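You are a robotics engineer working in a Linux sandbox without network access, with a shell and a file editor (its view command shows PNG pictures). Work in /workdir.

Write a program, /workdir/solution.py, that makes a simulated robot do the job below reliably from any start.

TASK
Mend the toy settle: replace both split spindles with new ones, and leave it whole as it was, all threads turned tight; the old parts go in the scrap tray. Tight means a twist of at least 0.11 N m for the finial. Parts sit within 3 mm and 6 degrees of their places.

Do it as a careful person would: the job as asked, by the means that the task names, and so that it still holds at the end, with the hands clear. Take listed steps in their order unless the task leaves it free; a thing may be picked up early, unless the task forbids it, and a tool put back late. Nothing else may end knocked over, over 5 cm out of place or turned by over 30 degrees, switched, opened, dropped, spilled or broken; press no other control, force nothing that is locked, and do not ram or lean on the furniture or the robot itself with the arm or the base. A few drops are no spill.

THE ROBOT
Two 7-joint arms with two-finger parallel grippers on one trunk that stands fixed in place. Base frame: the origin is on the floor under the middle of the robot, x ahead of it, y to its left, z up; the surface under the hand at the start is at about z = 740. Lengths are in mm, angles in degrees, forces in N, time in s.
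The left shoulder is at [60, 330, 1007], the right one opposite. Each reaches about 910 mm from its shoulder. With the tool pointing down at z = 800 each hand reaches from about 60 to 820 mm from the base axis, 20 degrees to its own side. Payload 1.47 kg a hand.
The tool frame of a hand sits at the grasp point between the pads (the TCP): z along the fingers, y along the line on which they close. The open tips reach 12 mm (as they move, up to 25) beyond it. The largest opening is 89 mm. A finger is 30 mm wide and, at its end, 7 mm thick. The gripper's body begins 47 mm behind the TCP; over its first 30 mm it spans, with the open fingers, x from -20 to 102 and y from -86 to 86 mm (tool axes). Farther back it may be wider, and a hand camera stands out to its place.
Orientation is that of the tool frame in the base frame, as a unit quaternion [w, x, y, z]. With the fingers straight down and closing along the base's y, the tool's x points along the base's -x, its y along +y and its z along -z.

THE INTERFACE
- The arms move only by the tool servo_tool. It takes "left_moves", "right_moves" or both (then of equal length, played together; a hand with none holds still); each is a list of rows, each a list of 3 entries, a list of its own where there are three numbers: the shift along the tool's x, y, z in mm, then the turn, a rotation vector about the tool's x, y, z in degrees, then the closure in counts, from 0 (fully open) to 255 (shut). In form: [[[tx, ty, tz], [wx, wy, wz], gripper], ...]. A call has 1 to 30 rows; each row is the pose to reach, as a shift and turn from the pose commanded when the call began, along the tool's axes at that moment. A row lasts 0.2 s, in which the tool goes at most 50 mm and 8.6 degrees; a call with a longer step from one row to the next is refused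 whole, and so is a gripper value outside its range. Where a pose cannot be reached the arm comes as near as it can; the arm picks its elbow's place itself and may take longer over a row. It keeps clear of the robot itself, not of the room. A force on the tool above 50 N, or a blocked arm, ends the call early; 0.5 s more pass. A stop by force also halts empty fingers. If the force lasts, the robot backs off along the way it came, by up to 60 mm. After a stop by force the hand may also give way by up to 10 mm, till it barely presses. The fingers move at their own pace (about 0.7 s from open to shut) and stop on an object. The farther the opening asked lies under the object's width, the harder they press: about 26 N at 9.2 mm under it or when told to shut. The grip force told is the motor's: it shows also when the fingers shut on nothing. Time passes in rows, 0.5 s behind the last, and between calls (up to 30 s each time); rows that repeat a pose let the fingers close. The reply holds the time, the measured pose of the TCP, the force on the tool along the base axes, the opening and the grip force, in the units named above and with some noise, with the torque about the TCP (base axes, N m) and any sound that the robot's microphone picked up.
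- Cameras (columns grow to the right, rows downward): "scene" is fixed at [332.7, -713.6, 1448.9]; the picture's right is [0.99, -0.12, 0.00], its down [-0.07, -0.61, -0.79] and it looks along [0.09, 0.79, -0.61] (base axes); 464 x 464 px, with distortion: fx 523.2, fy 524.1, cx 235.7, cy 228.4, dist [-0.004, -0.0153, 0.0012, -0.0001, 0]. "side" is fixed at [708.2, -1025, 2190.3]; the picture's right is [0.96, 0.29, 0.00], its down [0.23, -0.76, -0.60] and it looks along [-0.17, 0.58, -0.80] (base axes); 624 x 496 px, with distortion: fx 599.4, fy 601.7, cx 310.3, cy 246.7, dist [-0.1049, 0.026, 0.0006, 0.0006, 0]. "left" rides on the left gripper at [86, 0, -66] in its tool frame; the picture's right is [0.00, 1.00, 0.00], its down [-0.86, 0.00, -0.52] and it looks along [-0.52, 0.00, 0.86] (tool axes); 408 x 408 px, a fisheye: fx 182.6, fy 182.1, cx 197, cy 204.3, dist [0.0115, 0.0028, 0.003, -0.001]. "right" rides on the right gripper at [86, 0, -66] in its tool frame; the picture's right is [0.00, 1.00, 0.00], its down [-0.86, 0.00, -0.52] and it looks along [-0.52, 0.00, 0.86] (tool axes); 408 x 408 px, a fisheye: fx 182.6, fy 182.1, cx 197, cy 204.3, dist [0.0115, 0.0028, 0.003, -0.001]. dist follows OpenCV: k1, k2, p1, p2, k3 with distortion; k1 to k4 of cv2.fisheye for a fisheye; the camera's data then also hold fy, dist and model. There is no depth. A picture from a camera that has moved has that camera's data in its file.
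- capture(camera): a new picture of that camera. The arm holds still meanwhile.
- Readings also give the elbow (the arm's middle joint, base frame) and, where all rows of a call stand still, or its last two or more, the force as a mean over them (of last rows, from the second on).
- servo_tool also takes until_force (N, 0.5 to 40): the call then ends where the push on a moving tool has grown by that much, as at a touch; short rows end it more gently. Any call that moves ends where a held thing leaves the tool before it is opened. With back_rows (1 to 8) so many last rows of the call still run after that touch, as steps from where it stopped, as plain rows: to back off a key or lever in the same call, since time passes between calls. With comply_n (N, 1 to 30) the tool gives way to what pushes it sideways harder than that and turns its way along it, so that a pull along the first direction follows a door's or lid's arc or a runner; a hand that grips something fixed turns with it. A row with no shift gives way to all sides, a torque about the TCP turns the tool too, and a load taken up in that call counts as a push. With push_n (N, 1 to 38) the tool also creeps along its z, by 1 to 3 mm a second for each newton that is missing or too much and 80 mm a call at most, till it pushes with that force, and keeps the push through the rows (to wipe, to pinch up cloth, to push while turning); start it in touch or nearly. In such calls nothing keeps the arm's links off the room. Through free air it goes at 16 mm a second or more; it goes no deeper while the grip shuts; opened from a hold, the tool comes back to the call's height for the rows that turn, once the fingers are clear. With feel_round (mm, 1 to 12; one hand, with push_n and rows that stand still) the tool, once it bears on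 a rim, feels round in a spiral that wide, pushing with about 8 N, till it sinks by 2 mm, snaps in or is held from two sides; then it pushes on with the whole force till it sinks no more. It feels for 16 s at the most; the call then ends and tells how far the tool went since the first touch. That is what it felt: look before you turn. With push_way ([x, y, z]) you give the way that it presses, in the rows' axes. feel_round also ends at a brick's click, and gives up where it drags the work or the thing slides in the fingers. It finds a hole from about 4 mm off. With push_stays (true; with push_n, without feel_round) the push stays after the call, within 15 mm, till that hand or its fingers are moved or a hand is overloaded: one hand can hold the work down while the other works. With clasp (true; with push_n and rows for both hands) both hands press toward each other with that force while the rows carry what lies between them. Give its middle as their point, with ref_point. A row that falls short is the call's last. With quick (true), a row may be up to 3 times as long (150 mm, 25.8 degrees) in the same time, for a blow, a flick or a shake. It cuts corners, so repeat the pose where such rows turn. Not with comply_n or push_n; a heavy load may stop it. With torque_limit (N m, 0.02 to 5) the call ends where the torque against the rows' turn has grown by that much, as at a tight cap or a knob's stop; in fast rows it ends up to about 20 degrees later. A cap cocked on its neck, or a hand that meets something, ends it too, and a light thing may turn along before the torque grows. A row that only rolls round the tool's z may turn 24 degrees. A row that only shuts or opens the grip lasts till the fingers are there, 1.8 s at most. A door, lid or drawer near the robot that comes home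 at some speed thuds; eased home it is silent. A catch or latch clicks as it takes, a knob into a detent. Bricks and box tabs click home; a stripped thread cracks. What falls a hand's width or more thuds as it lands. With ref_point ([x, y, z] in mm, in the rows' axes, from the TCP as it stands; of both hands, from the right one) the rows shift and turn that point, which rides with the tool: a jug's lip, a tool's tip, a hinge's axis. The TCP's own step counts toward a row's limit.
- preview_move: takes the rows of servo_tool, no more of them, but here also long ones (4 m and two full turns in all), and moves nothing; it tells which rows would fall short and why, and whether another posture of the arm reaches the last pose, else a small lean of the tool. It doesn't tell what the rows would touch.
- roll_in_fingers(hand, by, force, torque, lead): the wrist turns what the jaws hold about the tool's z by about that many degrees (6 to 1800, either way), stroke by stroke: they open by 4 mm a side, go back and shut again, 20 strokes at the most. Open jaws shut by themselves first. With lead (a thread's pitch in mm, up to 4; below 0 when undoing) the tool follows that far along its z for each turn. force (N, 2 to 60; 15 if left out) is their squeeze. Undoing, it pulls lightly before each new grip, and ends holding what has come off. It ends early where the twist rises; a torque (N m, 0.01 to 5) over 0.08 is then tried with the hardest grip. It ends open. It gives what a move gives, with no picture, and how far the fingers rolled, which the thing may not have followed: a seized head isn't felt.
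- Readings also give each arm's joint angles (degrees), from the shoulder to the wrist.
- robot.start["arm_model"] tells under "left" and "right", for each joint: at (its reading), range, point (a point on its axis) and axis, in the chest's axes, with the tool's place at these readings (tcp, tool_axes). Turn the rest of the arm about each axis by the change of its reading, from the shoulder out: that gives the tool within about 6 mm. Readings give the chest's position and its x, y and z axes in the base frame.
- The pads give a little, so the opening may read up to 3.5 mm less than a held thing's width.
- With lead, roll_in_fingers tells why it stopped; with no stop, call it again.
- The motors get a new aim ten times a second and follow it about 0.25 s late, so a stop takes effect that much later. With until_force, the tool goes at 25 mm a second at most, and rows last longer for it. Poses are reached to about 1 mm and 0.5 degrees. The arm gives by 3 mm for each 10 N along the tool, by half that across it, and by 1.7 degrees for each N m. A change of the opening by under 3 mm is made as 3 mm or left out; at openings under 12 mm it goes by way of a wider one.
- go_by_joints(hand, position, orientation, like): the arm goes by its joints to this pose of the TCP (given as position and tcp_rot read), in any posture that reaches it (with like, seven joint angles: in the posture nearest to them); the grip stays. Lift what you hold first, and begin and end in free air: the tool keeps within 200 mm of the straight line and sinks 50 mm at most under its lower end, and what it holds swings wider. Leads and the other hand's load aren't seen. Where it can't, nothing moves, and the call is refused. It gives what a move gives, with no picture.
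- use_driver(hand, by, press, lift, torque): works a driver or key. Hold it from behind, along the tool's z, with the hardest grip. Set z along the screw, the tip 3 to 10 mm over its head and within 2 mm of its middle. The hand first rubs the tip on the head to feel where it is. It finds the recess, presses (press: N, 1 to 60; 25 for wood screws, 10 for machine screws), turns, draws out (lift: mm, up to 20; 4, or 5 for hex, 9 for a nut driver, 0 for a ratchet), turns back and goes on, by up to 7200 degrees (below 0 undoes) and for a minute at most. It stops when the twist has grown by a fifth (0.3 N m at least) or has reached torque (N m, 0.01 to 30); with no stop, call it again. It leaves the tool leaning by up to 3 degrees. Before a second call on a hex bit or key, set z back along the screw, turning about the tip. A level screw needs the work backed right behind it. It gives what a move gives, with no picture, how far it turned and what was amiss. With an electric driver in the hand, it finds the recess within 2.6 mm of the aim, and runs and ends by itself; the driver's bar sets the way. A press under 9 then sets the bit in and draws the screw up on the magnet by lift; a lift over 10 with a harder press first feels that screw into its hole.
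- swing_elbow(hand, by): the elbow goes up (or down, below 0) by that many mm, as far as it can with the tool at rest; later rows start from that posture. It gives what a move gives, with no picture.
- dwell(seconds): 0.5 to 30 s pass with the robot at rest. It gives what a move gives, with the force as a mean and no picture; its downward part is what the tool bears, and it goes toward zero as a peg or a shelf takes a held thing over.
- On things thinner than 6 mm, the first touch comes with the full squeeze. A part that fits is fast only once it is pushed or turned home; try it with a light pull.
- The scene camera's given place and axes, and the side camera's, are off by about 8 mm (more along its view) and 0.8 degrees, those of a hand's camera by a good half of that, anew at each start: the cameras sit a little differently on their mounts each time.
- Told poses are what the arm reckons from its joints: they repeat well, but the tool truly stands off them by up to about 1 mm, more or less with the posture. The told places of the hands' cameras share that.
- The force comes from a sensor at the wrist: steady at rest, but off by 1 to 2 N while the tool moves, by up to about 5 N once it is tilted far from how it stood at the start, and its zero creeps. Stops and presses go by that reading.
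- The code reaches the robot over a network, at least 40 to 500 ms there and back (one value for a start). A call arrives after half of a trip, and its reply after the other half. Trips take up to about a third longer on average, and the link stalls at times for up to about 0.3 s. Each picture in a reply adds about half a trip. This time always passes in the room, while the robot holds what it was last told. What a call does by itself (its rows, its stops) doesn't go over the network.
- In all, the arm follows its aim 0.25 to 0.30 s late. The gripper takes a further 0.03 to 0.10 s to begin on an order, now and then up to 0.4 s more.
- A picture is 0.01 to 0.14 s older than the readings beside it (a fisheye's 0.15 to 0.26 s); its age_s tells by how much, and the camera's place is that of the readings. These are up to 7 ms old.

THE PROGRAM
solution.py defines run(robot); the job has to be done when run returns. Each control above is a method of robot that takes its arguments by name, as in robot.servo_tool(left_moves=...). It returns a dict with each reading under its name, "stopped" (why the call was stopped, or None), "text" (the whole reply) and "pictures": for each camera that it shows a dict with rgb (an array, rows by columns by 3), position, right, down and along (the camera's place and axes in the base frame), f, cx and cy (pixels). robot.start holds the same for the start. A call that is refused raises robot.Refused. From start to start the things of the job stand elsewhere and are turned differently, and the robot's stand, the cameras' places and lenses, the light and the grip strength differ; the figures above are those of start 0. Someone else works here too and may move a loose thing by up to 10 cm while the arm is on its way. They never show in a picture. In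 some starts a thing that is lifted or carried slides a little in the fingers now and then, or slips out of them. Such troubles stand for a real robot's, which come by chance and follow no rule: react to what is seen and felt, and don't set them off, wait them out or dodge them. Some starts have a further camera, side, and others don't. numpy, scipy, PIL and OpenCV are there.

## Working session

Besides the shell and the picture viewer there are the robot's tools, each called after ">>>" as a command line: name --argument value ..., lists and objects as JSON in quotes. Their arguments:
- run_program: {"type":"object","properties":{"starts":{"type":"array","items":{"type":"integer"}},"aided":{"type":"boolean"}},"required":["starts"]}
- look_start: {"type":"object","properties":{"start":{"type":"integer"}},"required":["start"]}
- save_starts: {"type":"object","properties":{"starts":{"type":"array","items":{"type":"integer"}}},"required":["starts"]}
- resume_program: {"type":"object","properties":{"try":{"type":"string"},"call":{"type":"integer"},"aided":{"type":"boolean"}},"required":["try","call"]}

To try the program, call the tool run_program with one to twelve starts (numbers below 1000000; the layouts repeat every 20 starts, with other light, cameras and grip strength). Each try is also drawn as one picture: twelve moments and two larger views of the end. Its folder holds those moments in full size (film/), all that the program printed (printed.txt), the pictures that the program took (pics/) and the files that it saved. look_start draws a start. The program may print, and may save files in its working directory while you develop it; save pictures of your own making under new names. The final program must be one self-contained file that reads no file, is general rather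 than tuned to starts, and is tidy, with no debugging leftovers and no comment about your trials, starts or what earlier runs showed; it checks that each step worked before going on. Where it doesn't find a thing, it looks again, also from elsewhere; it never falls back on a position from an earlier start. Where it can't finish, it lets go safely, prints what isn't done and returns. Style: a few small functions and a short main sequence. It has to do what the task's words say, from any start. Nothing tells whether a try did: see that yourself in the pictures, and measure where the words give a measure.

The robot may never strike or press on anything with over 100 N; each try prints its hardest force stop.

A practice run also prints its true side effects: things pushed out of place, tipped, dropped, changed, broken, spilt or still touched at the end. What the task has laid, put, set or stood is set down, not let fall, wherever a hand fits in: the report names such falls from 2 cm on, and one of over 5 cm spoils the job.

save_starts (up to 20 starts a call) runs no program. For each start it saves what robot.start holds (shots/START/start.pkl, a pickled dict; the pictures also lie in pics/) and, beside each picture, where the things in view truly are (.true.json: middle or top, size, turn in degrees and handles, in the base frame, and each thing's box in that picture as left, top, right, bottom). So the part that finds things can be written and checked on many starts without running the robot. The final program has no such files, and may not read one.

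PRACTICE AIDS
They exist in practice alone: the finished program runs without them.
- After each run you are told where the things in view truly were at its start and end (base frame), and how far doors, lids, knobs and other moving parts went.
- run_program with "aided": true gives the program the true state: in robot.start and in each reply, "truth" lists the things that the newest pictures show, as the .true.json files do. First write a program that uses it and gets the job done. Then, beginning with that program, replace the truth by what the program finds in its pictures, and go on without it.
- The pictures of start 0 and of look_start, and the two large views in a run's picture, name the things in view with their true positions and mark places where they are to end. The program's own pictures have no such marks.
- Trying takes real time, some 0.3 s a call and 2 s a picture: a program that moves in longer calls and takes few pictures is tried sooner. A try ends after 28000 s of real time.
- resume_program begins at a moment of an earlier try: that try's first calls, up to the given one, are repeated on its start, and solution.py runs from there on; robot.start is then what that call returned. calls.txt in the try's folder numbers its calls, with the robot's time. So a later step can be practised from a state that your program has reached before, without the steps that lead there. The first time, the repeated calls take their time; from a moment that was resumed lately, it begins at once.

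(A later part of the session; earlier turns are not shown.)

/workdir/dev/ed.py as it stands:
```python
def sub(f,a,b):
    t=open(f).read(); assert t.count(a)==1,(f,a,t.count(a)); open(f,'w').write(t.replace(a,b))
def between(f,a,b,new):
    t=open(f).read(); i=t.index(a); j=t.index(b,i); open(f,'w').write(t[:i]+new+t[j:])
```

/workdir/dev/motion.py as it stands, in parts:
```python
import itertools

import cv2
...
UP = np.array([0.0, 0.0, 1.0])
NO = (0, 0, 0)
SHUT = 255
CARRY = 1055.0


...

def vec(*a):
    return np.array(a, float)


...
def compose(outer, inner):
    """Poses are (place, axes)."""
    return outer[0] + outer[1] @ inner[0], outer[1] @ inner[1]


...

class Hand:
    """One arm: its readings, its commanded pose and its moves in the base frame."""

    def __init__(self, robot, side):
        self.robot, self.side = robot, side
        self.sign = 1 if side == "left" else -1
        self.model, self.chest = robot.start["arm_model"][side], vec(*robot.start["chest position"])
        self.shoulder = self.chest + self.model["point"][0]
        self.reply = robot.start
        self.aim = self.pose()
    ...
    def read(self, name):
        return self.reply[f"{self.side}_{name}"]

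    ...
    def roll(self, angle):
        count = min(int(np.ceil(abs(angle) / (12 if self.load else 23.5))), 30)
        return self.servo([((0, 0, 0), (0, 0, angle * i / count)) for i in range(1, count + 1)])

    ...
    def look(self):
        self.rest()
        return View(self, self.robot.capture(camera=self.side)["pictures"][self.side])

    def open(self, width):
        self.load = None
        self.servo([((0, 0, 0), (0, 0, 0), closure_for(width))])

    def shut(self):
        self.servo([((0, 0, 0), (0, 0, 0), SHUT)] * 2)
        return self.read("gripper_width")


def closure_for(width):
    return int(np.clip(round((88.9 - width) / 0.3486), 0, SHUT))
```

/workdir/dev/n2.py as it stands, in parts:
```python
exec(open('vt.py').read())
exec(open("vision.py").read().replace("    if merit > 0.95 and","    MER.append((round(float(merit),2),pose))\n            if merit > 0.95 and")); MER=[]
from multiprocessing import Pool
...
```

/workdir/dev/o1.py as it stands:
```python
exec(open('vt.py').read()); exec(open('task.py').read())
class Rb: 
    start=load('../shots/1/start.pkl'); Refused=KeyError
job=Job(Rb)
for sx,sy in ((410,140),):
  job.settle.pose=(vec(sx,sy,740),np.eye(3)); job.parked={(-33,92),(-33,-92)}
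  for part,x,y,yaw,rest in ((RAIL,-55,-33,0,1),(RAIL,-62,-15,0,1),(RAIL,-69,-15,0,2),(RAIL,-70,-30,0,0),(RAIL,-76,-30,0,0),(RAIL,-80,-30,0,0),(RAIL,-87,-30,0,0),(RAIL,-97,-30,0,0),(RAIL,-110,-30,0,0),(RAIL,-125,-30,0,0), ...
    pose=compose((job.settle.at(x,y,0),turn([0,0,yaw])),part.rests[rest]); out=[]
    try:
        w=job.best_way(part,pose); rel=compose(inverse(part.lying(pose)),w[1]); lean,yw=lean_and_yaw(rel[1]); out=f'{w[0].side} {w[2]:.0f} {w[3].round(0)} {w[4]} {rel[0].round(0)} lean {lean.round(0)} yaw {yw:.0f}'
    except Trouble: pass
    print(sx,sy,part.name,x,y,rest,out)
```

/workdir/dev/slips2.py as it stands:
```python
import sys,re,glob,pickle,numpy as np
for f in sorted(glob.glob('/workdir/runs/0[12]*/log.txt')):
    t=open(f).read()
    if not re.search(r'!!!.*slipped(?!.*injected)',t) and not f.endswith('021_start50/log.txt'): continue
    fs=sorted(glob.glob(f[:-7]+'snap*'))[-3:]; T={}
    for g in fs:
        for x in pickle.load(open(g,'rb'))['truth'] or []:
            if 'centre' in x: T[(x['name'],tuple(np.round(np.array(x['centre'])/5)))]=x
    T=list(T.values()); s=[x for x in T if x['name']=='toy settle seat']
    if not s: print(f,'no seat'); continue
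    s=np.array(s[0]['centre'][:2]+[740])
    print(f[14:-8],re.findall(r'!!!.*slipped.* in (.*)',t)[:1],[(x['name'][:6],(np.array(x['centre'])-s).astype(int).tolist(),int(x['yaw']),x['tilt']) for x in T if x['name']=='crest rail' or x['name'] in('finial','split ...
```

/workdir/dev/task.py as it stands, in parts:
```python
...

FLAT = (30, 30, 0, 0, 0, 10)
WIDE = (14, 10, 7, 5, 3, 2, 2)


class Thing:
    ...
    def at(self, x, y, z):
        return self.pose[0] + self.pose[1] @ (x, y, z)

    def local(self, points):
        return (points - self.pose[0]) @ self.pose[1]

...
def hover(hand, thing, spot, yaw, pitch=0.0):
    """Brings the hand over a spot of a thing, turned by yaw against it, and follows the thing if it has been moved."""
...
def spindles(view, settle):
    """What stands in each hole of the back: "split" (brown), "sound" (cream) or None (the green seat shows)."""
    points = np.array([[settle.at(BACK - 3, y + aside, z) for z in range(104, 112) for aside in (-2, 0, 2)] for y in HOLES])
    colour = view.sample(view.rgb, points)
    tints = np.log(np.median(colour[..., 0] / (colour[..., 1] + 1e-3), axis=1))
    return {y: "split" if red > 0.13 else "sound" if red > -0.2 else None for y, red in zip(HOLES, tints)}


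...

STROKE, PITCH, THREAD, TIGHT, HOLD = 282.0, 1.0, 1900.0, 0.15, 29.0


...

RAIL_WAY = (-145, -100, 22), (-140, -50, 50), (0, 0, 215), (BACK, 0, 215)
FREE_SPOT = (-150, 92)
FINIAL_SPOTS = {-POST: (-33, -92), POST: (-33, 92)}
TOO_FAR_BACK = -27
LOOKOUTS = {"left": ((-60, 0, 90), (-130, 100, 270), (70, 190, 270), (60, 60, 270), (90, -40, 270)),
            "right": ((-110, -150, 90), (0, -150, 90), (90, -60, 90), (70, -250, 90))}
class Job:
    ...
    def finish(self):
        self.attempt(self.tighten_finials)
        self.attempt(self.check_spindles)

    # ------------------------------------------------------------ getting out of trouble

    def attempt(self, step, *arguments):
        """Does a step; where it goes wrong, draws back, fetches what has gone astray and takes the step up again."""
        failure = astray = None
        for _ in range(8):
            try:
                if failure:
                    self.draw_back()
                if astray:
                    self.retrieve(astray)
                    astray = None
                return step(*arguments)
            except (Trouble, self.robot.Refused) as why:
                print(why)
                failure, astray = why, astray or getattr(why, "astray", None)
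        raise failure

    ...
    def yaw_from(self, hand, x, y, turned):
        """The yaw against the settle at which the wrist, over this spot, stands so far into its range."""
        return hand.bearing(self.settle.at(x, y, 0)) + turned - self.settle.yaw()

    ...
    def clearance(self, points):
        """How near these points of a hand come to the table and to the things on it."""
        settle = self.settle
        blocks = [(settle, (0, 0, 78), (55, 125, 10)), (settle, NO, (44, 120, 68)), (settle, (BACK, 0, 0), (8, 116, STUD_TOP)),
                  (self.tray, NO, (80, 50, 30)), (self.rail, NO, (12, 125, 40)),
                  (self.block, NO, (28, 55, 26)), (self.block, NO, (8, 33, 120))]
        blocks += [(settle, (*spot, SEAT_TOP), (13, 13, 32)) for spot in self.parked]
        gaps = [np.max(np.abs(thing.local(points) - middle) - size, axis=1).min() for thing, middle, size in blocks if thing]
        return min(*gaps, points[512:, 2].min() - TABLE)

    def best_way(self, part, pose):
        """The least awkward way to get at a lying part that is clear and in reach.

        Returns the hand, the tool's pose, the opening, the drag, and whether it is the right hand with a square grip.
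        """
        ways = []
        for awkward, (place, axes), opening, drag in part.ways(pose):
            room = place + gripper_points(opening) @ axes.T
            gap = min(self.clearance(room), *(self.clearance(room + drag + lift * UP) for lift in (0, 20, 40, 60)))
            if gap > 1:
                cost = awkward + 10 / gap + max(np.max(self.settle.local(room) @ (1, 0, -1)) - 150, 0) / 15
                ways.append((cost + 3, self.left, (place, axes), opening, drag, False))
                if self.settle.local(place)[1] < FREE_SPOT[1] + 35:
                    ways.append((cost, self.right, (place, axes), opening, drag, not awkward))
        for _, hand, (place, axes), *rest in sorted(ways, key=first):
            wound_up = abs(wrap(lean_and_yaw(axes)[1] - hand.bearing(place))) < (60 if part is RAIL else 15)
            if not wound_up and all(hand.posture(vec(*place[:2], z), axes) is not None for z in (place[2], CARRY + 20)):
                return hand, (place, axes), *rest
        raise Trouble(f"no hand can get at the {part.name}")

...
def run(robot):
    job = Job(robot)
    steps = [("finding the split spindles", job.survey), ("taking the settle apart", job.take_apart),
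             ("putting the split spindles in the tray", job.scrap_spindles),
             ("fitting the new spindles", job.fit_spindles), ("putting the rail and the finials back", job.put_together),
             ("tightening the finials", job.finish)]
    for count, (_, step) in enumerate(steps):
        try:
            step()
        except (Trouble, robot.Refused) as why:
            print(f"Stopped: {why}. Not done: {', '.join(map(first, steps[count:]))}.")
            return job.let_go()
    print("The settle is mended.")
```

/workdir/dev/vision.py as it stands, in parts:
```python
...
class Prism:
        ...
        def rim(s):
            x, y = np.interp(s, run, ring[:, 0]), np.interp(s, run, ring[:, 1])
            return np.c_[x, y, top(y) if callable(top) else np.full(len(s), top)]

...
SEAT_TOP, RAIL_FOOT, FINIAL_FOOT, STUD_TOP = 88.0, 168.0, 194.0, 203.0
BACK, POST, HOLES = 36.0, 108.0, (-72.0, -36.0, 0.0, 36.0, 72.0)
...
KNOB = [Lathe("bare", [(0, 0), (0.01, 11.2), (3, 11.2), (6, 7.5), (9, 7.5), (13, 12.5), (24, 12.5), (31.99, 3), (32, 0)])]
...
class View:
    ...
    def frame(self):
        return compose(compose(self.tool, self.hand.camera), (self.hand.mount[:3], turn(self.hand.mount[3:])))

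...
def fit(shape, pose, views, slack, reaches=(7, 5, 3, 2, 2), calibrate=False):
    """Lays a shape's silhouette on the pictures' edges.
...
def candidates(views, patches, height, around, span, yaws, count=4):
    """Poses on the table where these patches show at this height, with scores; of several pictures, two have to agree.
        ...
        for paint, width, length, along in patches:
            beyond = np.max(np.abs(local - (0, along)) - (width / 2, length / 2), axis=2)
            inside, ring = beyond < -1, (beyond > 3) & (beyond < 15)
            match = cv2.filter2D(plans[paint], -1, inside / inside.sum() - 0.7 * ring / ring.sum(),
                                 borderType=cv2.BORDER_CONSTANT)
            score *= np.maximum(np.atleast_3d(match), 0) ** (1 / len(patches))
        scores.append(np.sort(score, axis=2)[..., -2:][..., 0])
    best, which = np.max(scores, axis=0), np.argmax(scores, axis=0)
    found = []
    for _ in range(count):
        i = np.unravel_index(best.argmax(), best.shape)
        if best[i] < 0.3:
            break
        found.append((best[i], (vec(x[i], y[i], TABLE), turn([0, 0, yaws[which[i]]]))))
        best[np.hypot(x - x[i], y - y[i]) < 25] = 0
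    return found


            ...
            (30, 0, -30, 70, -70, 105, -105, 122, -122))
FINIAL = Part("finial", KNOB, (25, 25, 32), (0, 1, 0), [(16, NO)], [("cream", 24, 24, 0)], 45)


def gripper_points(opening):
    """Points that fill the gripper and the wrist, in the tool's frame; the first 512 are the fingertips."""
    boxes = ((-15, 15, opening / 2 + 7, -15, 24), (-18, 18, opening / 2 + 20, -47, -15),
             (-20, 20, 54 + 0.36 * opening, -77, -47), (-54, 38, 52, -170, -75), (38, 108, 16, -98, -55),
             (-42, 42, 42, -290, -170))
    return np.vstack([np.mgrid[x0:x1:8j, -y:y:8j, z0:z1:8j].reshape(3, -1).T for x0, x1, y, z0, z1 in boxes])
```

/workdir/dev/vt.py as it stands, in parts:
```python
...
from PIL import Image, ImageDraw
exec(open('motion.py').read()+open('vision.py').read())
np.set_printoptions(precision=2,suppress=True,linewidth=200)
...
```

```bash
cd /workdir/dev; cut -c1-200 ../runs/025_start8/printed.txt | head -12; grep -n "finial \[[0-9]*, -\?[0-9]*, 75" ../runs/025_start8/log.txt | head -2 | cut -c1-200; n=$(grep -n "finial \[[0-9]*, -\?[0-9]*, 75" ../runs/025_start8/log.txt | head -1 | cut -d: -f1); sed -n "$((n-22)),$((n+2))p" ../runs/025_start8/log.txt | sed 's/ el\[.*\] J\[[^]]*\]//; s/q\[[^]]*\]//' | cut -c1-260; for r in 026_start11 027_start1; do cut -c1-160 ../runs/$r/printed.txt | head -8; grep -h "DROP" ../runs/$r/log.txt; done
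```

```text
   (trouble t=598.7 call 356: the rail does not go down in put_together.attempt.put_on_rail)
the rail does not go down
   (trouble t=615.8 call 365: the left hand was stopped on its way: stopped in row 6 (left hand): the arm was blocked (forearm on something outside); the commanded pose is now the measured one in hove
the left hand was stopped on its way: stopped in row 6 (left hand): the arm was blocked (forearm on something outside); the commanded pose is now the measured one
   (trouble t=620.2 call 367: the left hand was stopped on its way: stopped in row 4 (left hand): the arm was blocked (forearm on something outside); the commanded pose is now the measured one in hove
the left hand was stopped on its way: stopped in row 4 (left hand): the arm was blocked (forearm on something outside); the commanded pose is now the measured one
   (trouble t=622.6 call 368: the left hand was stopped on its way: stopped in row 4 (left hand): the arm was blocked (forearm on something outside); the commanded pose is now the measured one in hove
the left hand was stopped on its way: stopped in row 4 (left hand): the arm was blocked (forearm on something outside); the commanded pose is now the measured one
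   (trouble t=624.7 call 369: the left hand was stopped on its way: stopped in row 4 (left hand): the arm was blocked (forearm on something outside); the commanded pose is now the measured one in hove
the left hand was stopped on its way: stopped in row 4 (left hand): the arm was blocked (forearm on something outside); the commanded pose is now the measured one
   (trouble t=627.0 call 370: the left hand was stopped on its way: stopped in row 4 (left hand): the arm was blocked (forearm on something outside); the commanded pose is now the measured one in hove
the left hand was stopped on its way: stopped in row 4 (left hand): the arm was blocked (forearm on something outside); the commanded pose is now the measured one
631:      T cream  [204, 117, 863] -84 26; cream  [212, 153, 865] -100 24; cream  [218, 188, 867] -99 24; cream  [223, 223, 868] -83 26; cream  [230, 259, 870] -98 24; crest  [221, 195, 967] -87 16; f
640:      T cream  [197, 117, 871] -77 25; cream  [200, 154, 871] -93 23; cream  [201, 189, 872] -92 23; cream  [202, 224, 872] -76 25; cream  [205, 261, 872] -91 23; crest  [187, 197, 966] -89 15; fi
351 servo {'until_force': 4} t=586.6 rt=640 l [549.8, 44.4, 968.8]  F[0.6, -0.3, 0.8] T[0.0, 0.04, 0.0] w24.0/28.1 stopped in row 4 (left hand): the force on the tool changed by as much as was asked; the commanded pose now lies on the row's line, as far along 
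352 servo {'push_n': 6} t=588.0 rt=643 l [549.8, 44.4, 968.8]  F[1.2, -0.6, 4.2] T[-0.07, 0.03, -0.02] w24.0/28.0 
353 servo {'push_n': 5} t=592.0 rt=651 l [549.6, 44.3, 968.7]  F[1.1, -0.4, 3.2] T[-0.07, 0.07, -0.15] w24.0/27.6 
354 servo {'until_force': 4} t=593.2 rt=654 l [549.7, 44.3, 968.7]  F[0.6, 0.3, 0.8] T[-0.12, 0.05, -0.16] w24.0/27.9 stopped in row 3 (left hand): the force on the tool changed by as much as was asked; the commanded pose now lies on the row's line, as far alo
355 servo {'push_n': 6} t=594.6 rt=657 l [549.8, 44.3, 968.7]  F[-0.9, 1.3, 5.0] T[-0.06, 0.13, -0.11] w24.0/28.0 
      T toy se [511, 41, 842] -89 0
356 servo {'push_n': 5} t=598.7 rt=665 l [549.8, 44.3, 968.7]  F[1.9, -0.6, 3.2] T[-0.1, 0.04, -0.02] w24.0/28.2 
      T toy se [511, 41, 841] -89 0
!!! TROUBLE the rail does not go down in put_together.attempt.put_on_rail
357 servo  t=602.3 rt=672 l [550.1, 43.8, 1052.9]  F[0.4, -0.1, -6.6] T[-0.03, -0.16, 0.0] w24.0/27.5 
      T cream  [528, -27, 941] -84 8; cream  [533, 9, 943] -98 8; cream  [538, 45, 945] -98 8; cream  [544, 80, 947] -83 8; cream  [548, 116, 948] -98 8; crest  [550, 44, 1035] -87 7; finial [460, -35, 907] 116 8; finial [487, 146, 917] 98 8; toy se [506, 51, 
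358 servo  t=605.3 rt=680 l [383.5, 34.9, 1053.5]  F[0.6, -0.1, -6.6] T[-0.17, -0.32, -0.01] w24.4/27.9 
      T cream  [292, -14, 930] -105 15; cream  [315, 19, 935] -120 9; cream  [333, 50, 938] -120 9; cream  [351, 81, 942] -105 9; cream  [369, 112, 946] -120 9; crest  [383, 35, 1035] -87 7; finial [232, 8, 897] 94 9; finial [324, 165, 917] 76 9; toy se [306, 
359 servo  t=607.1 rt=683 l [383.4, 35.6, 989.5]  F[0.2, 0.1, -6.4] T[-0.29, -0.41, 0.0] w24.4/27.8 
      T cream  [263, 9, 860] -117 16; cream  [291, 36, 865] -132 11; cream  [316, 62, 869] -133 10; cream  [340, 88, 873] -118 10; cream  [361, 114, 878] -132 15; crest  [384, 36, 971] -87 9; finial [209, 42, 826] 82 10; finial [332, 176, 849] 63 10; toy se [2
360 dwell {'seconds': 0.5} t=608.2 rt=685 l [383.6, 35.3, 989.9]  F[-0.1, -0.7, -5.0] T[-0.16, -0.33, 0.06] w24.4/28.4 
      T cream  [251, 17, 858] -122 17; cream  [281, 42, 862] -138 13; cream  [306, 66, 866] -138 14; cream  [336, 88, 870] -123 11; cream  [359, 113, 873] -138 15; crest  [384, 35, 971] -87 11; finial [201, 55, 823] 76 11; finial [337, 176, 843] 58 11; toy se 
361 capture left snap_054_put_on_rail.hover.find
      T cream  [250, 17, 858] -123 17; cream  [280, 42, 862] -138 13; cream  [335, 88, 870] -123 11; finial [201, 56, 823] 76 11; finial [337, 176, 843] 57 11; toy se [290, 91, 835] -139 11
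      fit seen_in SEAT [348.7, 203.9, 740.0] [0.0, -0.0, 3.9] 0.34
      fit seen_in SEAT [368.3, 191.7, 740.0] [-0.0, 0.0, -1.4] 0.26
362 servo  t=612.7 rt=694 l [219.5, 195.0, 990.4]  F[2.7, 0.5, -6.4] T[0.14, -0.45, 0.07] w27.6/27.9 heard: thud
      T cream  [204, 117, 863] -84 26; cream  [212, 153, 865] -100 24; cream  [218, 188, 867] -99 24; cream  [223, 223, 868] -83 26; cream  [230, 259, 870] -98 24; crest  [221, 195, 967] -87 16; finial [145, 292, 756] 84 66; finial [74, 136, 752] -7 90; toy se
363 dwell {'seconds': 0.5} t=613.8 rt=696 l [218.5, 194.8, 990.5]  F[1.4, 0.3, -6.3] T[0.16, -0.35, 0.09] w25.6/28.3 
      T cream  [208, 114, 868] -80 21; cream  [214, 151, 868] -96 19; cream  [217, 187, 869] -96 19; cream  [220, 222, 869] -79 21; cream  [225, 258, 869] -95 19; crest  [220, 195, 966] -87 13; toy se [192, 192, 834] -96 15
{'scrap_spindle': (np.int64(1), 171.86347680566197), 'take_off_rail': (0, 121.7266445926543)}
   (trouble t=361.7 call 170: the rail slipped out of the left hand (injected) in step.take_off_rail.go)
the rail slipped out of the left hand (injected)
   seen rail [-177.   -6.   12.] yaw 29 slope -0 up -0.00 ('crest rail', array([-0.7, -0.2,  0. ]))
   grip right True [ 0. 30. 18.] lean [ 0. -0.  0.] yaw -90 call 214
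   (trouble t=502.2 call 228: the right hand was stopped on its way: stopped in row 28 (right hand): the arm was blocked (forearm on something outside); the com
the right hand was stopped on its way: stopped in row 28 (right hand): the arm was blocked (forearm on something outside); the commanded pose is now the measure
   seen rail [-149.  154.   12.] yaw -2 slope 0 up -0.00 ('crest rail', array([-1. , -1.6,  0. ]))
### DROP at [333. 113. 897.]
way 128.175192633955
   (trouble t=291.0 call 171: the rail slipped out of the left hand (injected) in attempt.take_off_rail.go)
the rail slipped out of the left hand (injected)
   seen rail [-82. -20.  12.] yaw 10 slope 0 up 0.00 [-0.5 -0.2 -0. ]
   drag right False [-12.   0.  40.] lean [ -0. -42.   0.] yaw 180 call 215
   seen rail [-125.  -26.   12.] yaw 9 slope -0 up 0.00 [-0.6 -0.4 -0. ]
   grip right False [-5. 30. 25.] lean [  0. -12.   0.] yaw -90 call 265
   (trouble t=485.9 call 273: the fingers did not close on the rail in retrieve.pick_up.grip)
### DROP at [335.  10. 899.]
```

```bash
cd /workdir/dev; export OMP_NUM_THREADS=1; cat slips.py; python3 slips.py 2>&1 | cut -c1-260 | head -40; python3 slips2.py 2>&1 | cut -c1-300 | head -40
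```

```text
import sys,re,glob,numpy as np
for f in sorted(glob.glob('/workdir/runs/0[12]*/log.txt')):
    rows=[]
    for l in open(f):
        m=re.match(r'(\d+) (\w+) .*? t=([\d.]+) rt=\d+ ([lr]) \[(.*?)\].* w([\d.]+)/([\d.]+) .*J\[.*?\] ?(.*)',l)
        if m: rows.append((int(m[1]),float(m[3]),m[4],np.array(eval(m[5])),float(m[6]),float(m[7]),m[8]))
        elif l.startswith('!!!') and 'slipped' in l and 'injected' not in l:
            i=len(rows)-1; j=i-1
            while j>0 and not (rows[j][5]<5 and rows[j][4]>25.5): j-=1
            print(f[14:-8],'w',rows[j+1][4],' -> '.join(str(r[3].astype(int).tolist()) for r in rows[j+1:i+1] if r[2]==rows[i][2])[-200:],re.findall(r'row \d+',rows[i][6]))
018_start19 w 24.1 [252, -71, 774] -> [252, -71, 911] ['row 4']
018_start21 w 24.1 [250, -70, 774] -> [250, -70, 1003] -> [289, 38, 1005] ['row 3']
018_start26 w 23.9 [250, -21, 774] -> [249, -20, 1004] -> [289, 88, 1004] -> [289, 87, 1004] -> [379, 87, 1005] ['row 3']
018_start29 w 14.8 [434, -31, 877] -> [434, -31, 900] -> [404, -32, 1029] -> [404, -31, 1029] -> [460, -176, 1029] ['row 8']
018_start8 w 24.0 [353, -72, 773] -> [354, -72, 1003] -> [390, 40, 1005] ['row 3']
019_start19 w 14.9 [515, 292, 840] -> [515, 292, 862] -> [516, 292, 1054] -> [516, 292, 1054] -> [425, -32, 1055] -> [425, -32, 1055] -> [447, -31, 1030] ['row 3']
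019_start34 w 24.1 [447, 38, 941] -> [446, 38, 983] -> [270, -59, 983] ['row 14']
020_start28 w 14.9 [590, 245, 840] -> [591, 244, 862] -> [590, 245, 964] -> [599, 207, 964] -> [599, 207, 964] -> [601, 78, 945] ['row 9']
020_start35 w 24.0 [444, 40, 941] -> [444, 40, 987] -> [408, 41, 988] -> [271, -2, 828] ['row 14']
021_start39 w 14.8 [436, -33, 877] -> [436, -32, 900] -> [399, -32, 945] -> [390, -150, 910] ['row 15']
021_start50 w 24.1 [446, 40, 942] -> [446, 40, 987] -> [410, 40, 989] -> [270, -9, 824] -> [266, -44, 804] -> [266, -45, 1054] []
022_start2 w 14.7 [510, 289, 839] -> [510, 289, 861] -> [511, 289, 964] -> [498, 206, 964] -> [498, 206, 964] -> [499, 123, 952] ['row 6']
023_start5 w 14.4 [533, 33, 764] -> [533, 33, 785] -> [532, 32, 995] -> [271, 39, 994] ['row 19']
023_start8 w 14.8 [636, 13, 765] -> [635, 13, 785] -> [635, 14, 995] -> [360, 41, 995] ['row 21']
025_start19 w 24.1 [268, -63, 773] -> [268, -63, 795] -> [272, -11, 824] ['row 6']
025_start53 w 24.1 [268, 34, 774] -> [269, 35, 796] -> [271, 86, 823] ['row 6']
026_start1 w 14.8 [502, -99, 769] -> [502, -100, 788] ['row 5']
026_start7 w 14.4 [539, 244, 839] -> [539, 244, 861] -> [539, 244, 965] -> [580, 205, 964] -> [580, 205, 964] -> [582, 74, 945] -> [539, 73, 940] ['row 9']
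027_start13 w 23.9 [266, 39, 774] -> [266, 38, 795] -> [271, 88, 824] ['row 6']
027_start13 w 38.8 [226, 112, 770] -> [225, 112, 790] -> [225, 112, 827] ['row 6']
027_start6 w 38.9 [238, 105, 769] -> [238, 106, 789] -> [238, 106, 832] ['row 7']
028_start15 w 24.1 [294, 36, 975] -> [294, 37, 975] -> [266, -91, 975] -> [266, -90, 839] ['row 9']
028_start15 w 24.1 [267, -60, 773] -> [267, -60, 795] -> [270, -14, 821] ['row 6']
028_start6 w 23.9 [238, 49, 974] -> [238, 49, 974] -> [265, -36, 974] -> [266, -36, 818] ['row 10']
018_start19 ['go.servo.check_load'] [('crest ', [-158, -112, 20], -91, 0), ('split ', [78, -253, 13], -85, 90), ('split ', [83, -286, 13], -85, 90)]
018_start21 ['go.servo.check_load'] [('crest ', [-67, -51, 12], -112, 90), ('split ', [107, -266, 12], -101, 90), ('split ', [99, -303, 13], -101, 90)]
018_start26 ['go.servo.check_load'] [('crest ', [-240, 0, 7], -90, 48), ('split ', [114, -227, 13], -76, 90), ('split ', [121, -260, 13], -77, 90)]
018_start29 ['go.servo.check_load'] [('crest ', [-160, -111, 20], -90, 0), ('split ', [-113, -259, 8], -151, 90)]
018_start8 ['go.servo.check_load'] [('crest ', [-101, 19, 20], -68, 0), ('split ', [163, -251, 13], -101, 90), ('split ', [155, -289, 13], -103, 90)]
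019_start19 ['go.servo.check_load'] [('cream ', [144, -72, 8], 111, 90), ('crest ', [-144, -102, 20], -89, 0), ('split ', [78, -252, 13], -84, 90), ('split ', [82, -285, 13], -84, 90)]
019_start34 ['go.servo.check_load'] [('crest ', [-91, -86, 12], -79, 90)]
020_start28 ['go.servo.check_load'] [('cream ', [108, -25, 8], 15, 90), ('crest ', [-143, -102, 20], -89, 0), ('split ', [164, -253, 13], -102, 90), ('split ', [155, -285, 13], -103, 90)]
020_start35 ['go.servo.check_load'] [('crest ', [-154, -38, 12], -92, 90)]
021_start39 ['go.servo.check_load'] [('crest ', [-145, -101, 20], -90, 0), ('split ', [-104, -191, 22], -87, 112)]
021_start50 ['go.servo.check_load'] [('crest ', [-144, -75, 20], -91, 0)]
022_start2 ['hover.travel.go'] [('cream ', [91, 43, 8], -178, 90), ('crest ', [-148, -49, 20], -99, 0), ('finial', [-89, -137, 15], 47, 144), ('split ', [157, -53, 8], -121, 90), ('split ', [-9, -171, 8], -93, 90)]
023_start5 ['go'] [('cream ', [122, 12, 8], 2, 90), ('crest ', [36, 0, 188], -90, 0)]
023_start8 ['go'] [('cream ', [125, -7, 8], 4, 90), ('crest ', [36, 0, 188], -90, 0)]
025_start19 ['go.servo.check_load'] [('crest ', [36, 0, 188], -90, 0), ('split ', [80, -254, 13], -84, 90), ('split ', [83, -289, 13], -84, 90)]
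025_start53 ['go.servo.check_load'] [('crest ', [36, 0, 188], -90, 0), ('split ', [156, -268, 13], -101, 90), ('split ', [147, -301, 13], -100, 90)]
026_start1 ['step.take_off_rail.go'] [('crest ', [36, -1, 188], -91, 0), ('split ', [105, -274, 13], -102, 90), ('split ', [99, -303, 13], -101, 90)]
026_start7 ['scrap_spindle.pull_spindle.go'] [('cream ', [79, -25, 8], 172, 90), ('crest ', [-143, -101, 20], -90, 0), ('split ', [95, -274, 13], -96, 90), ('split ', [89, -307, 13], 84, 90)]
027_start13 ['attempt.take_off_rail.go'] [('crest ', [-143, -101, 20], -90, 0), ('crest ', [-138, -50, 70], -90, 0)]
027_start6 ['attempt.take_off_rail.go'] [('crest ', [-139, -50, 70], -90, 0), ('crest ', [37, 0, 235], -90, 0), ('crest ', [37, 1, 188], -90, 0)]
028_start15 ['step.take_off_rail.go'] [('crest ', [36, -1, 188], -90, 0), ('split ', [103, -249, 13], -65, 90), ('split ', [119, -283, 13], -65, 90)]
028_start6 ['step.take_off_rail.go'] [('crest ', [35, 1, 188], -89, 0), ('split ', [113, -237, 13], -78, 90), ('split ', [120, -269, 13], -79, 90)]
```

```bash
cd /workdir/dev; export OMP_NUM_THREADS=1; cat > ed3.py <<'EOF'
exec(open('ed.py').read())
# ---- motion
sub('motion.py','import itertools\n','''"""Mends the toy settle: finials and rail off, split spindles to the tray, new ones in, rail and finials back on.

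Things are found by laying their silhouettes on the hand cameras' pictures; holes and studs are then felt for.
Lengths are in mm, angles in degrees, forces in N and twists in N m. A pose is (place, axes) in the base frame.
"""
import itertools
''')
sub('motion.py','''NO = (0, 0, 0)
SHUT = 255
CARRY = 1055.0
''','''NO = (0, 0, 0)  # no shift, or no turn
SHUT = 255
CARRY = 1055.0  # a height at which the hands pass over everything
''')
sub('motion.py','''    """Poses are (place, axes)."""
''','')
sub('motion.py','''def vec(*a):
''','''# ---------------------------------------------------------------- poses

def vec(*a):
''')
sub('motion.py','''class Hand:
''','''# ---------------------------------------------------------------- the arms

def closure_for(width):
    return int(np.clip(round((88.9 - width) / 0.3486), 0, SHUT))


class Hand:
''')
t=open('motion.py').read(); t=t[:t.rindex('\n\ndef closure_for')]; open('motion.py','w').write(t)
sub('motion.py','''[((0, 0, 0), (0, 0, angle * i / count)) for''','''[(NO, (0, 0, angle * i / count)) for''')
sub('motion.py','''[((0, 0, 0), (0, 0, 0), closure_for(width))]''','''[(NO, NO, closure_for(width))]''')
sub('motion.py','''[((0, 0, 0), (0, 0, 0), SHUT)]''','''[(NO, NO, SHUT)]''')
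# ---- task
sub('task.py','''        self.attempt(self.check_spindles)
''','''        self.attempt(self.check_spindles)
        self.attempt(self.stand_by, self.left)
''')
sub('task.py','''                cost = awkward + 10 / gap + max(np.max(self.settle.local(room) @ (1, 0, -1)) - 150, 0) / 15
''','''                cost = awkward + 10 / gap + self.outreach(room) / 15
''')
sub('task.py','''    def best_way(self, part, pose):
''','''    def outreach(self, points):
        """How far a hand's body reaches out low behind or beside the settle, where other things may stand."""
        x, y, z = self.settle.local(points[2 * TIPS:]).T
        return max(np.max(x - z) - 150, np.max(-y - z) - 230, 0)

    def best_way(self, part, pose):
''')
sub('task.py','points[512:, 2]','points[TIPS:, 2]')
sub('vision.py','''def gripper_points(opening):
    """Points that fill the gripper and the wrist, in the tool's frame; the first 512 are the fingertips."""''','''TIPS = 8 ** 3


def gripper_points(opening):
    """Points in the tool's frame, TIPS each for the fingertips, the fingers, and parts of the body and the wrist."""''')
sub('vision.py','''[("cream", 24, 24, 0)], 45)


TIPS''','''[("cream", 24, 24, 0)], 45)

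TIPS''')
sub('task.py','''STROKE, PITCH, THREAD, TIGHT, HOLD = 282.0, 1.0, 1900.0, 0.15, 29.0
''','''STROKE = 282.0  # one turn of the wrist
PITCH, THREAD = 1.0, 1900.0  # the finial's thread: its lead, and the least turn that runs it down
TIGHT = 0.15  # the twist to reach, with a margin over the 0.11 that is asked
HOLD = 29.0  # the TCP's height over the foot of a finial in the fingers
''')
sub('task.py','''FLAT = (30, 30, 0, 0, 0, 10)
WIDE = (14, 10, 7, 5, 3, 2, 2)
''','''FLAT = (30, 30, 0, 0, 0, 10)  # the slack of a thing that stands on the table
WIDE = (14, 10, 7, 5, 3, 2, 2)  # how far edges are sought, in pixels, after a rough guess
''')
EOF
python3 ed3.py; cat motion.py vision.py task.py > f.py; awk 'length>120{print FILENAME":"FNR": "$0}' motion.py vision.py task.py; python3 - <<'EOF'
import ast,re
src=open('/workdir/dev/f.py').read(); t=ast.parse(src)
names=[]
for n in ast.walk(t):
    if isinstance(n,(ast.FunctionDef,ast.ClassDef)): names.append(n.name)
for n in t.body:
    if isinstance(n,ast.Assign):
        names+=[x.id for tg in n.targets for x in ast.walk(tg) if isinstance(x,ast.Name)]
for n in ast.walk(t):
    if isinstance(n,ast.Attribute) and isinstance(n.ctx,ast.Store): names.append(n.attr)
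print([n for n in set(names) if len(re.findall(r'\b'+n+r'\b',src))<2])
print(sorted([(n.end_lineno-n.lineno+1,n.name) for n in ast.walk(t) if isinstance(n,ast.FunctionDef)])[-12:])
EOF
```

```text
vision.py:35:             corner = foot[i] + (foot[i - 1] - foot[i]) / 2 + np.arange(2, self.rim[i, 2] - self.bottom - 1, 2)[:, None] * UP
vision.py:115: KNOB = [Lathe("bare", [(0, 0), (0.01, 11.2), (3, 11.2), (6, 7.5), (9, 7.5), (13, 12.5), (24, 12.5), (31.99, 3), (32, 0)])]
vision.py:331:         for score, (place, axes) in candidates(views, self.patches, level + self.height, around, span, np.arange(-90, 90, 6), 8):
task.py:30:         pose, share = max((fit(self.shape, guess, [view], slack) for guess in [self.pose] + guesses), key=lambda r: r[1])
task.py:87:     points = np.array([[settle.at(BACK - 3, y + aside, z) for z in range(104, 112) for aside in (-2, 0, 2)] for y in HOLES])
task.py:292:         return spindles(hover(self.left, self.settle, (-15, 10, 280), self.yaw_from(self.left, -15, 10, 30)), self.settle)
task.py:360:         pose, share = fit(KNOB, (self.settle.at(*spot, SEAT_TOP), np.eye(3)), [self.left.look()], (8, 8, 0, 0, 0, 0), WIDE)
task.py:621:         blocks = [(settle, (0, 0, 78), (55, 125, 10)), (settle, NO, (44, 120, 68)), (settle, (BACK, 0, 0), (8, 116, STUD_TOP)),
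task.py:625:         gaps = [np.max(np.abs(thing.local(points) - middle) - size, axis=1).min() for thing, middle, size in blocks if thing]
task.py:700:              ("fitting the new spindles", job.fit_spindles), ("putting the rail and the finials back", job.put_together),
[]
[(19, 'best_way'), (19, 'edges'), (19, 'go'), (20, 'put_on_finial'), (20, 'ways'), (22, 'pass_over'), (22, 'take_off_finial'), (23, 'search'), (25, 'put_on_rail'), (27, 'retrieve'), (29, 'fit'), (30, 'candidates')]
```

```bash
cd /workdir/dev; export OMP_NUM_THREADS=1; cat > ed4.py <<'EOF'
exec(open('ed.py').read())
sub('vision.py','''            corner = foot[i] + (foot[i - 1] - foot[i]) / 2 + np.arange(2, self.rim[i, 2] - self.bottom - 1, 2)[:, None] * UP
''','''            corner = (foot[i] + foot[i - 1]) / 2 + np.outer(np.arange(2, self.rim[i, 2] - self.bottom - 1, 2), UP)
''')
sub('vision.py','''(9, 7.5), (13, 12.5), (24, 12.5), (31.99, 3), (32, 0)])]''','''(9, 7.5), (13, 12.5), (24, 12.5),
                       (31.99, 3), (32, 0)])]''')
sub('vision.py','''        found = []
        for score, (place, axes) in candidates(views, self.patches, level + self.height, around, span, np.arange(-90, 90, 6), 8):
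''','''        found, yaws = [], np.arange(-90, 90, 6)
        for score, (place, axes) in candidates(views, self.patches, level + self.height, around, span, yaws, 8):
''')
sub('task.py','''        pose, share = max((fit(self.shape, guess, [view], slack) for guess in [self.pose] + guesses), key=lambda r: r[1])
''','''        fits = [fit(self.shape, guess, [view], slack) for guess in [self.pose] + guesses]
        pose, share = max(fits, key=lambda result: result[1])
''')
sub('task.py','''    points = np.array([[settle.at(BACK - 3, y + aside, z) for z in range(104, 112) for aside in (-2, 0, 2)] for y in HOLES])
''','''    patch = list(itertools.product((-2, 0, 2), range(104, 112)))
    points = np.array([[settle.at(BACK - 3, y + aside, z) for aside, z in patch] for y in HOLES])
''')
sub('task.py','''        return spindles(hover(self.left, self.settle, (-15, 10, 280), self.yaw_from(self.left, -15, 10, 30)), self.settle)
''','''        view = hover(self.left, self.settle, (-15, 10, 280), self.yaw_from(self.left, -15, 10, 30))
        return spindles(view, self.settle)
''')
sub('task.py','''        pose, share = fit(KNOB, (self.settle.at(*spot, SEAT_TOP), np.eye(3)), [self.left.look()], (8, 8, 0, 0, 0, 0), WIDE)
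''','''        guess = self.settle.at(*spot, SEAT_TOP), np.eye(3)
        pose, share = fit(KNOB, guess, [self.left.look()], (8, 8, 0, 0, 0, 0), WIDE)
''')
sub('task.py','''        blocks = [(settle, (0, 0, 78), (55, 125, 10)), (settle, NO, (44, 120, 68)), (settle, (BACK, 0, 0), (8, 116, STUD_TOP)),
                  (self.tray, NO, (80, 50, 30)), (self.rail, NO, (12, 125, 40)),
                  (self.block, NO, (28, 55, 26)), (self.block, NO, (8, 33, 120))]
''','''        blocks = [(settle, (0, 0, 78), (55, 125, 10)), (settle, NO, (44, 120, 68)),
                  (settle, (BACK, 0, 0), (8, 116, STUD_TOP)), (self.tray, NO, (80, 50, 30)),
                  (self.rail, NO, (12, 125, 40)), (self.block, NO, (28, 55, 26)), (self.block, NO, (8, 33, 120))]
''')
sub('task.py','''        gaps = [np.max(np.abs(thing.local(points) - middle) - size, axis=1).min() for thing, middle, size in blocks if thing]
''','''        gaps = [np.max(np.abs(thing.local(points) - middle) - half, axis=1).min()
                for thing, middle, half in blocks if thing]
''')
between('task.py','''    steps = [("finding''','''    for count, (_, step)''','''    steps = [("finding the split spindles", job.survey),
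             ("taking the settle apart", job.take_apart),
             ("putting the split spindles in the tray", job.scrap_spindles),
             ("fitting the new spindles", job.fit_spindles),
             ("putting the rail and the finials back", job.put_together),
             ("tightening the finials", job.finish)]
''')
sub('task.py','''                print(why)
''','''                print(f"Setback: {why}.")
''')
sub('task.py','''RAIL_WAY = (-145, -100, 22), (-140, -50, 50), (0, 0, 215), (BACK, 0, 215)
FREE_SPOT = (-150, 92)
FINIAL_SPOTS = {-POST: (-33, -92), POST: (-33, 92)}
TOO_FAR_BACK = -27
''','''RAIL_WAY = (-145, -100, 22), (-140, -50, 50), (0, 0, 215), (BACK, 0, 215)  # from the table to over the studs
FREE_SPOT = (-150, 92)  # where a part is laid to take it anew
FINIAL_SPOTS = {-POST: (-33, -92), POST: (-33, 92)}  # where the finials wait on the seat
TOO_FAR_BACK = -27  # beyond this the rail is in the way of a hand that comes straight down to the seat
''')
EOF
python3 ed4.py; awk 'length>120{print FILENAME":"FNR": "$0}' motion.py vision.py task.py; cat motion.py vision.py task.py > ../solution.py; python3 -c "import ast;ast.parse(open('../solution.py').read())"; python3 o1.py; wc -l ../solution.py
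```

```text
410 140 rail -55 -33 1 right 0 [-45.  -0.  -0.] False [-21.   0.  40.] lean [ -0. -42.   0.] yaw 180
410 140 rail -62 -15 1 right 0 [-45.  -0.  -0.] False [-21.   0.  40.] lean [ -0. -42.   0.] yaw 180
410 140 rail -69 -15 2 right 0 [-45.  -0.  -0.] False [-12.   0.  40.] lean [ -0. -42.   0.] yaw 180
410 140 rail -70 -30 0 right 42 [0. 0. 0.] False [   0. -122.   18.] lean [ 0. -0.  0.] yaw -90
410 140 rail -76 -30 0 right 42 [0. 0. 0.] False [   0. -122.   18.] lean [ 0. -0.  0.] yaw -90
410 140 rail -80 -30 0 right 42 [0. 0. 0.] False [   0. -122.   18.] lean [ 0. -0.  0.] yaw -90
410 140 rail -87 -30 0 right 42 [0. 0. 0.] False [-10.  30.  27.] lean [  0. -24.   0.] yaw -90
410 140 rail -97 -30 0 right 42 [0. 0. 0.] False [-5. 30. 23.] lean [  0. -12.   0.] yaw -90
410 140 rail -110 -30 0 right 42 [0. 0. 0.] False [-5. 30. 23.] lean [  0. -12.   0.] yaw -90
410 140 rail -125 -30 0 right 42 [0. 0. 0.] False [-5. 30. 23.] lean [  0. -12.   0.] yaw -90
410 140 rail -95 -30 1 right 0 [-45.  -0.  -0.] False [-12.   0.  40.] lean [ -0. -42.   0.] yaw 180
410 140 rail -116 -30 1 right 56 [0. 0. 0.] False [-5. 30. 25.] lean [  0. -12.   0.] yaw -90
410 140 rail -145 -100 1 right 56 [0. 0. 0.] True [ 0. 30. 18.] lean [ 0. -0.  0.] yaw -90
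410 140 new spindle 79 -27 0 left 0 [45. -6.  0.] False [ 1.  0. 36.] lean [ 0. 20. -0.] yaw 180
410 140 new spindle -150 92 0 right 26 [0. 0. 0.] True [  0. -20.  18.] lean [ 0. -0.  0.] yaw 90
410 140 split spindle -70 0 0 right 0 [-45.  -0.  -0.] False [-12.   0.  36.] lean [ -0. -42.   0.] yaw 180
410 140 split spindle 0 -180 0 right 26 [0. 0. 0.] False [-5.  0. 22.] lean [  0. -12.   0.] yaw 90
1394 ../solution.py
```

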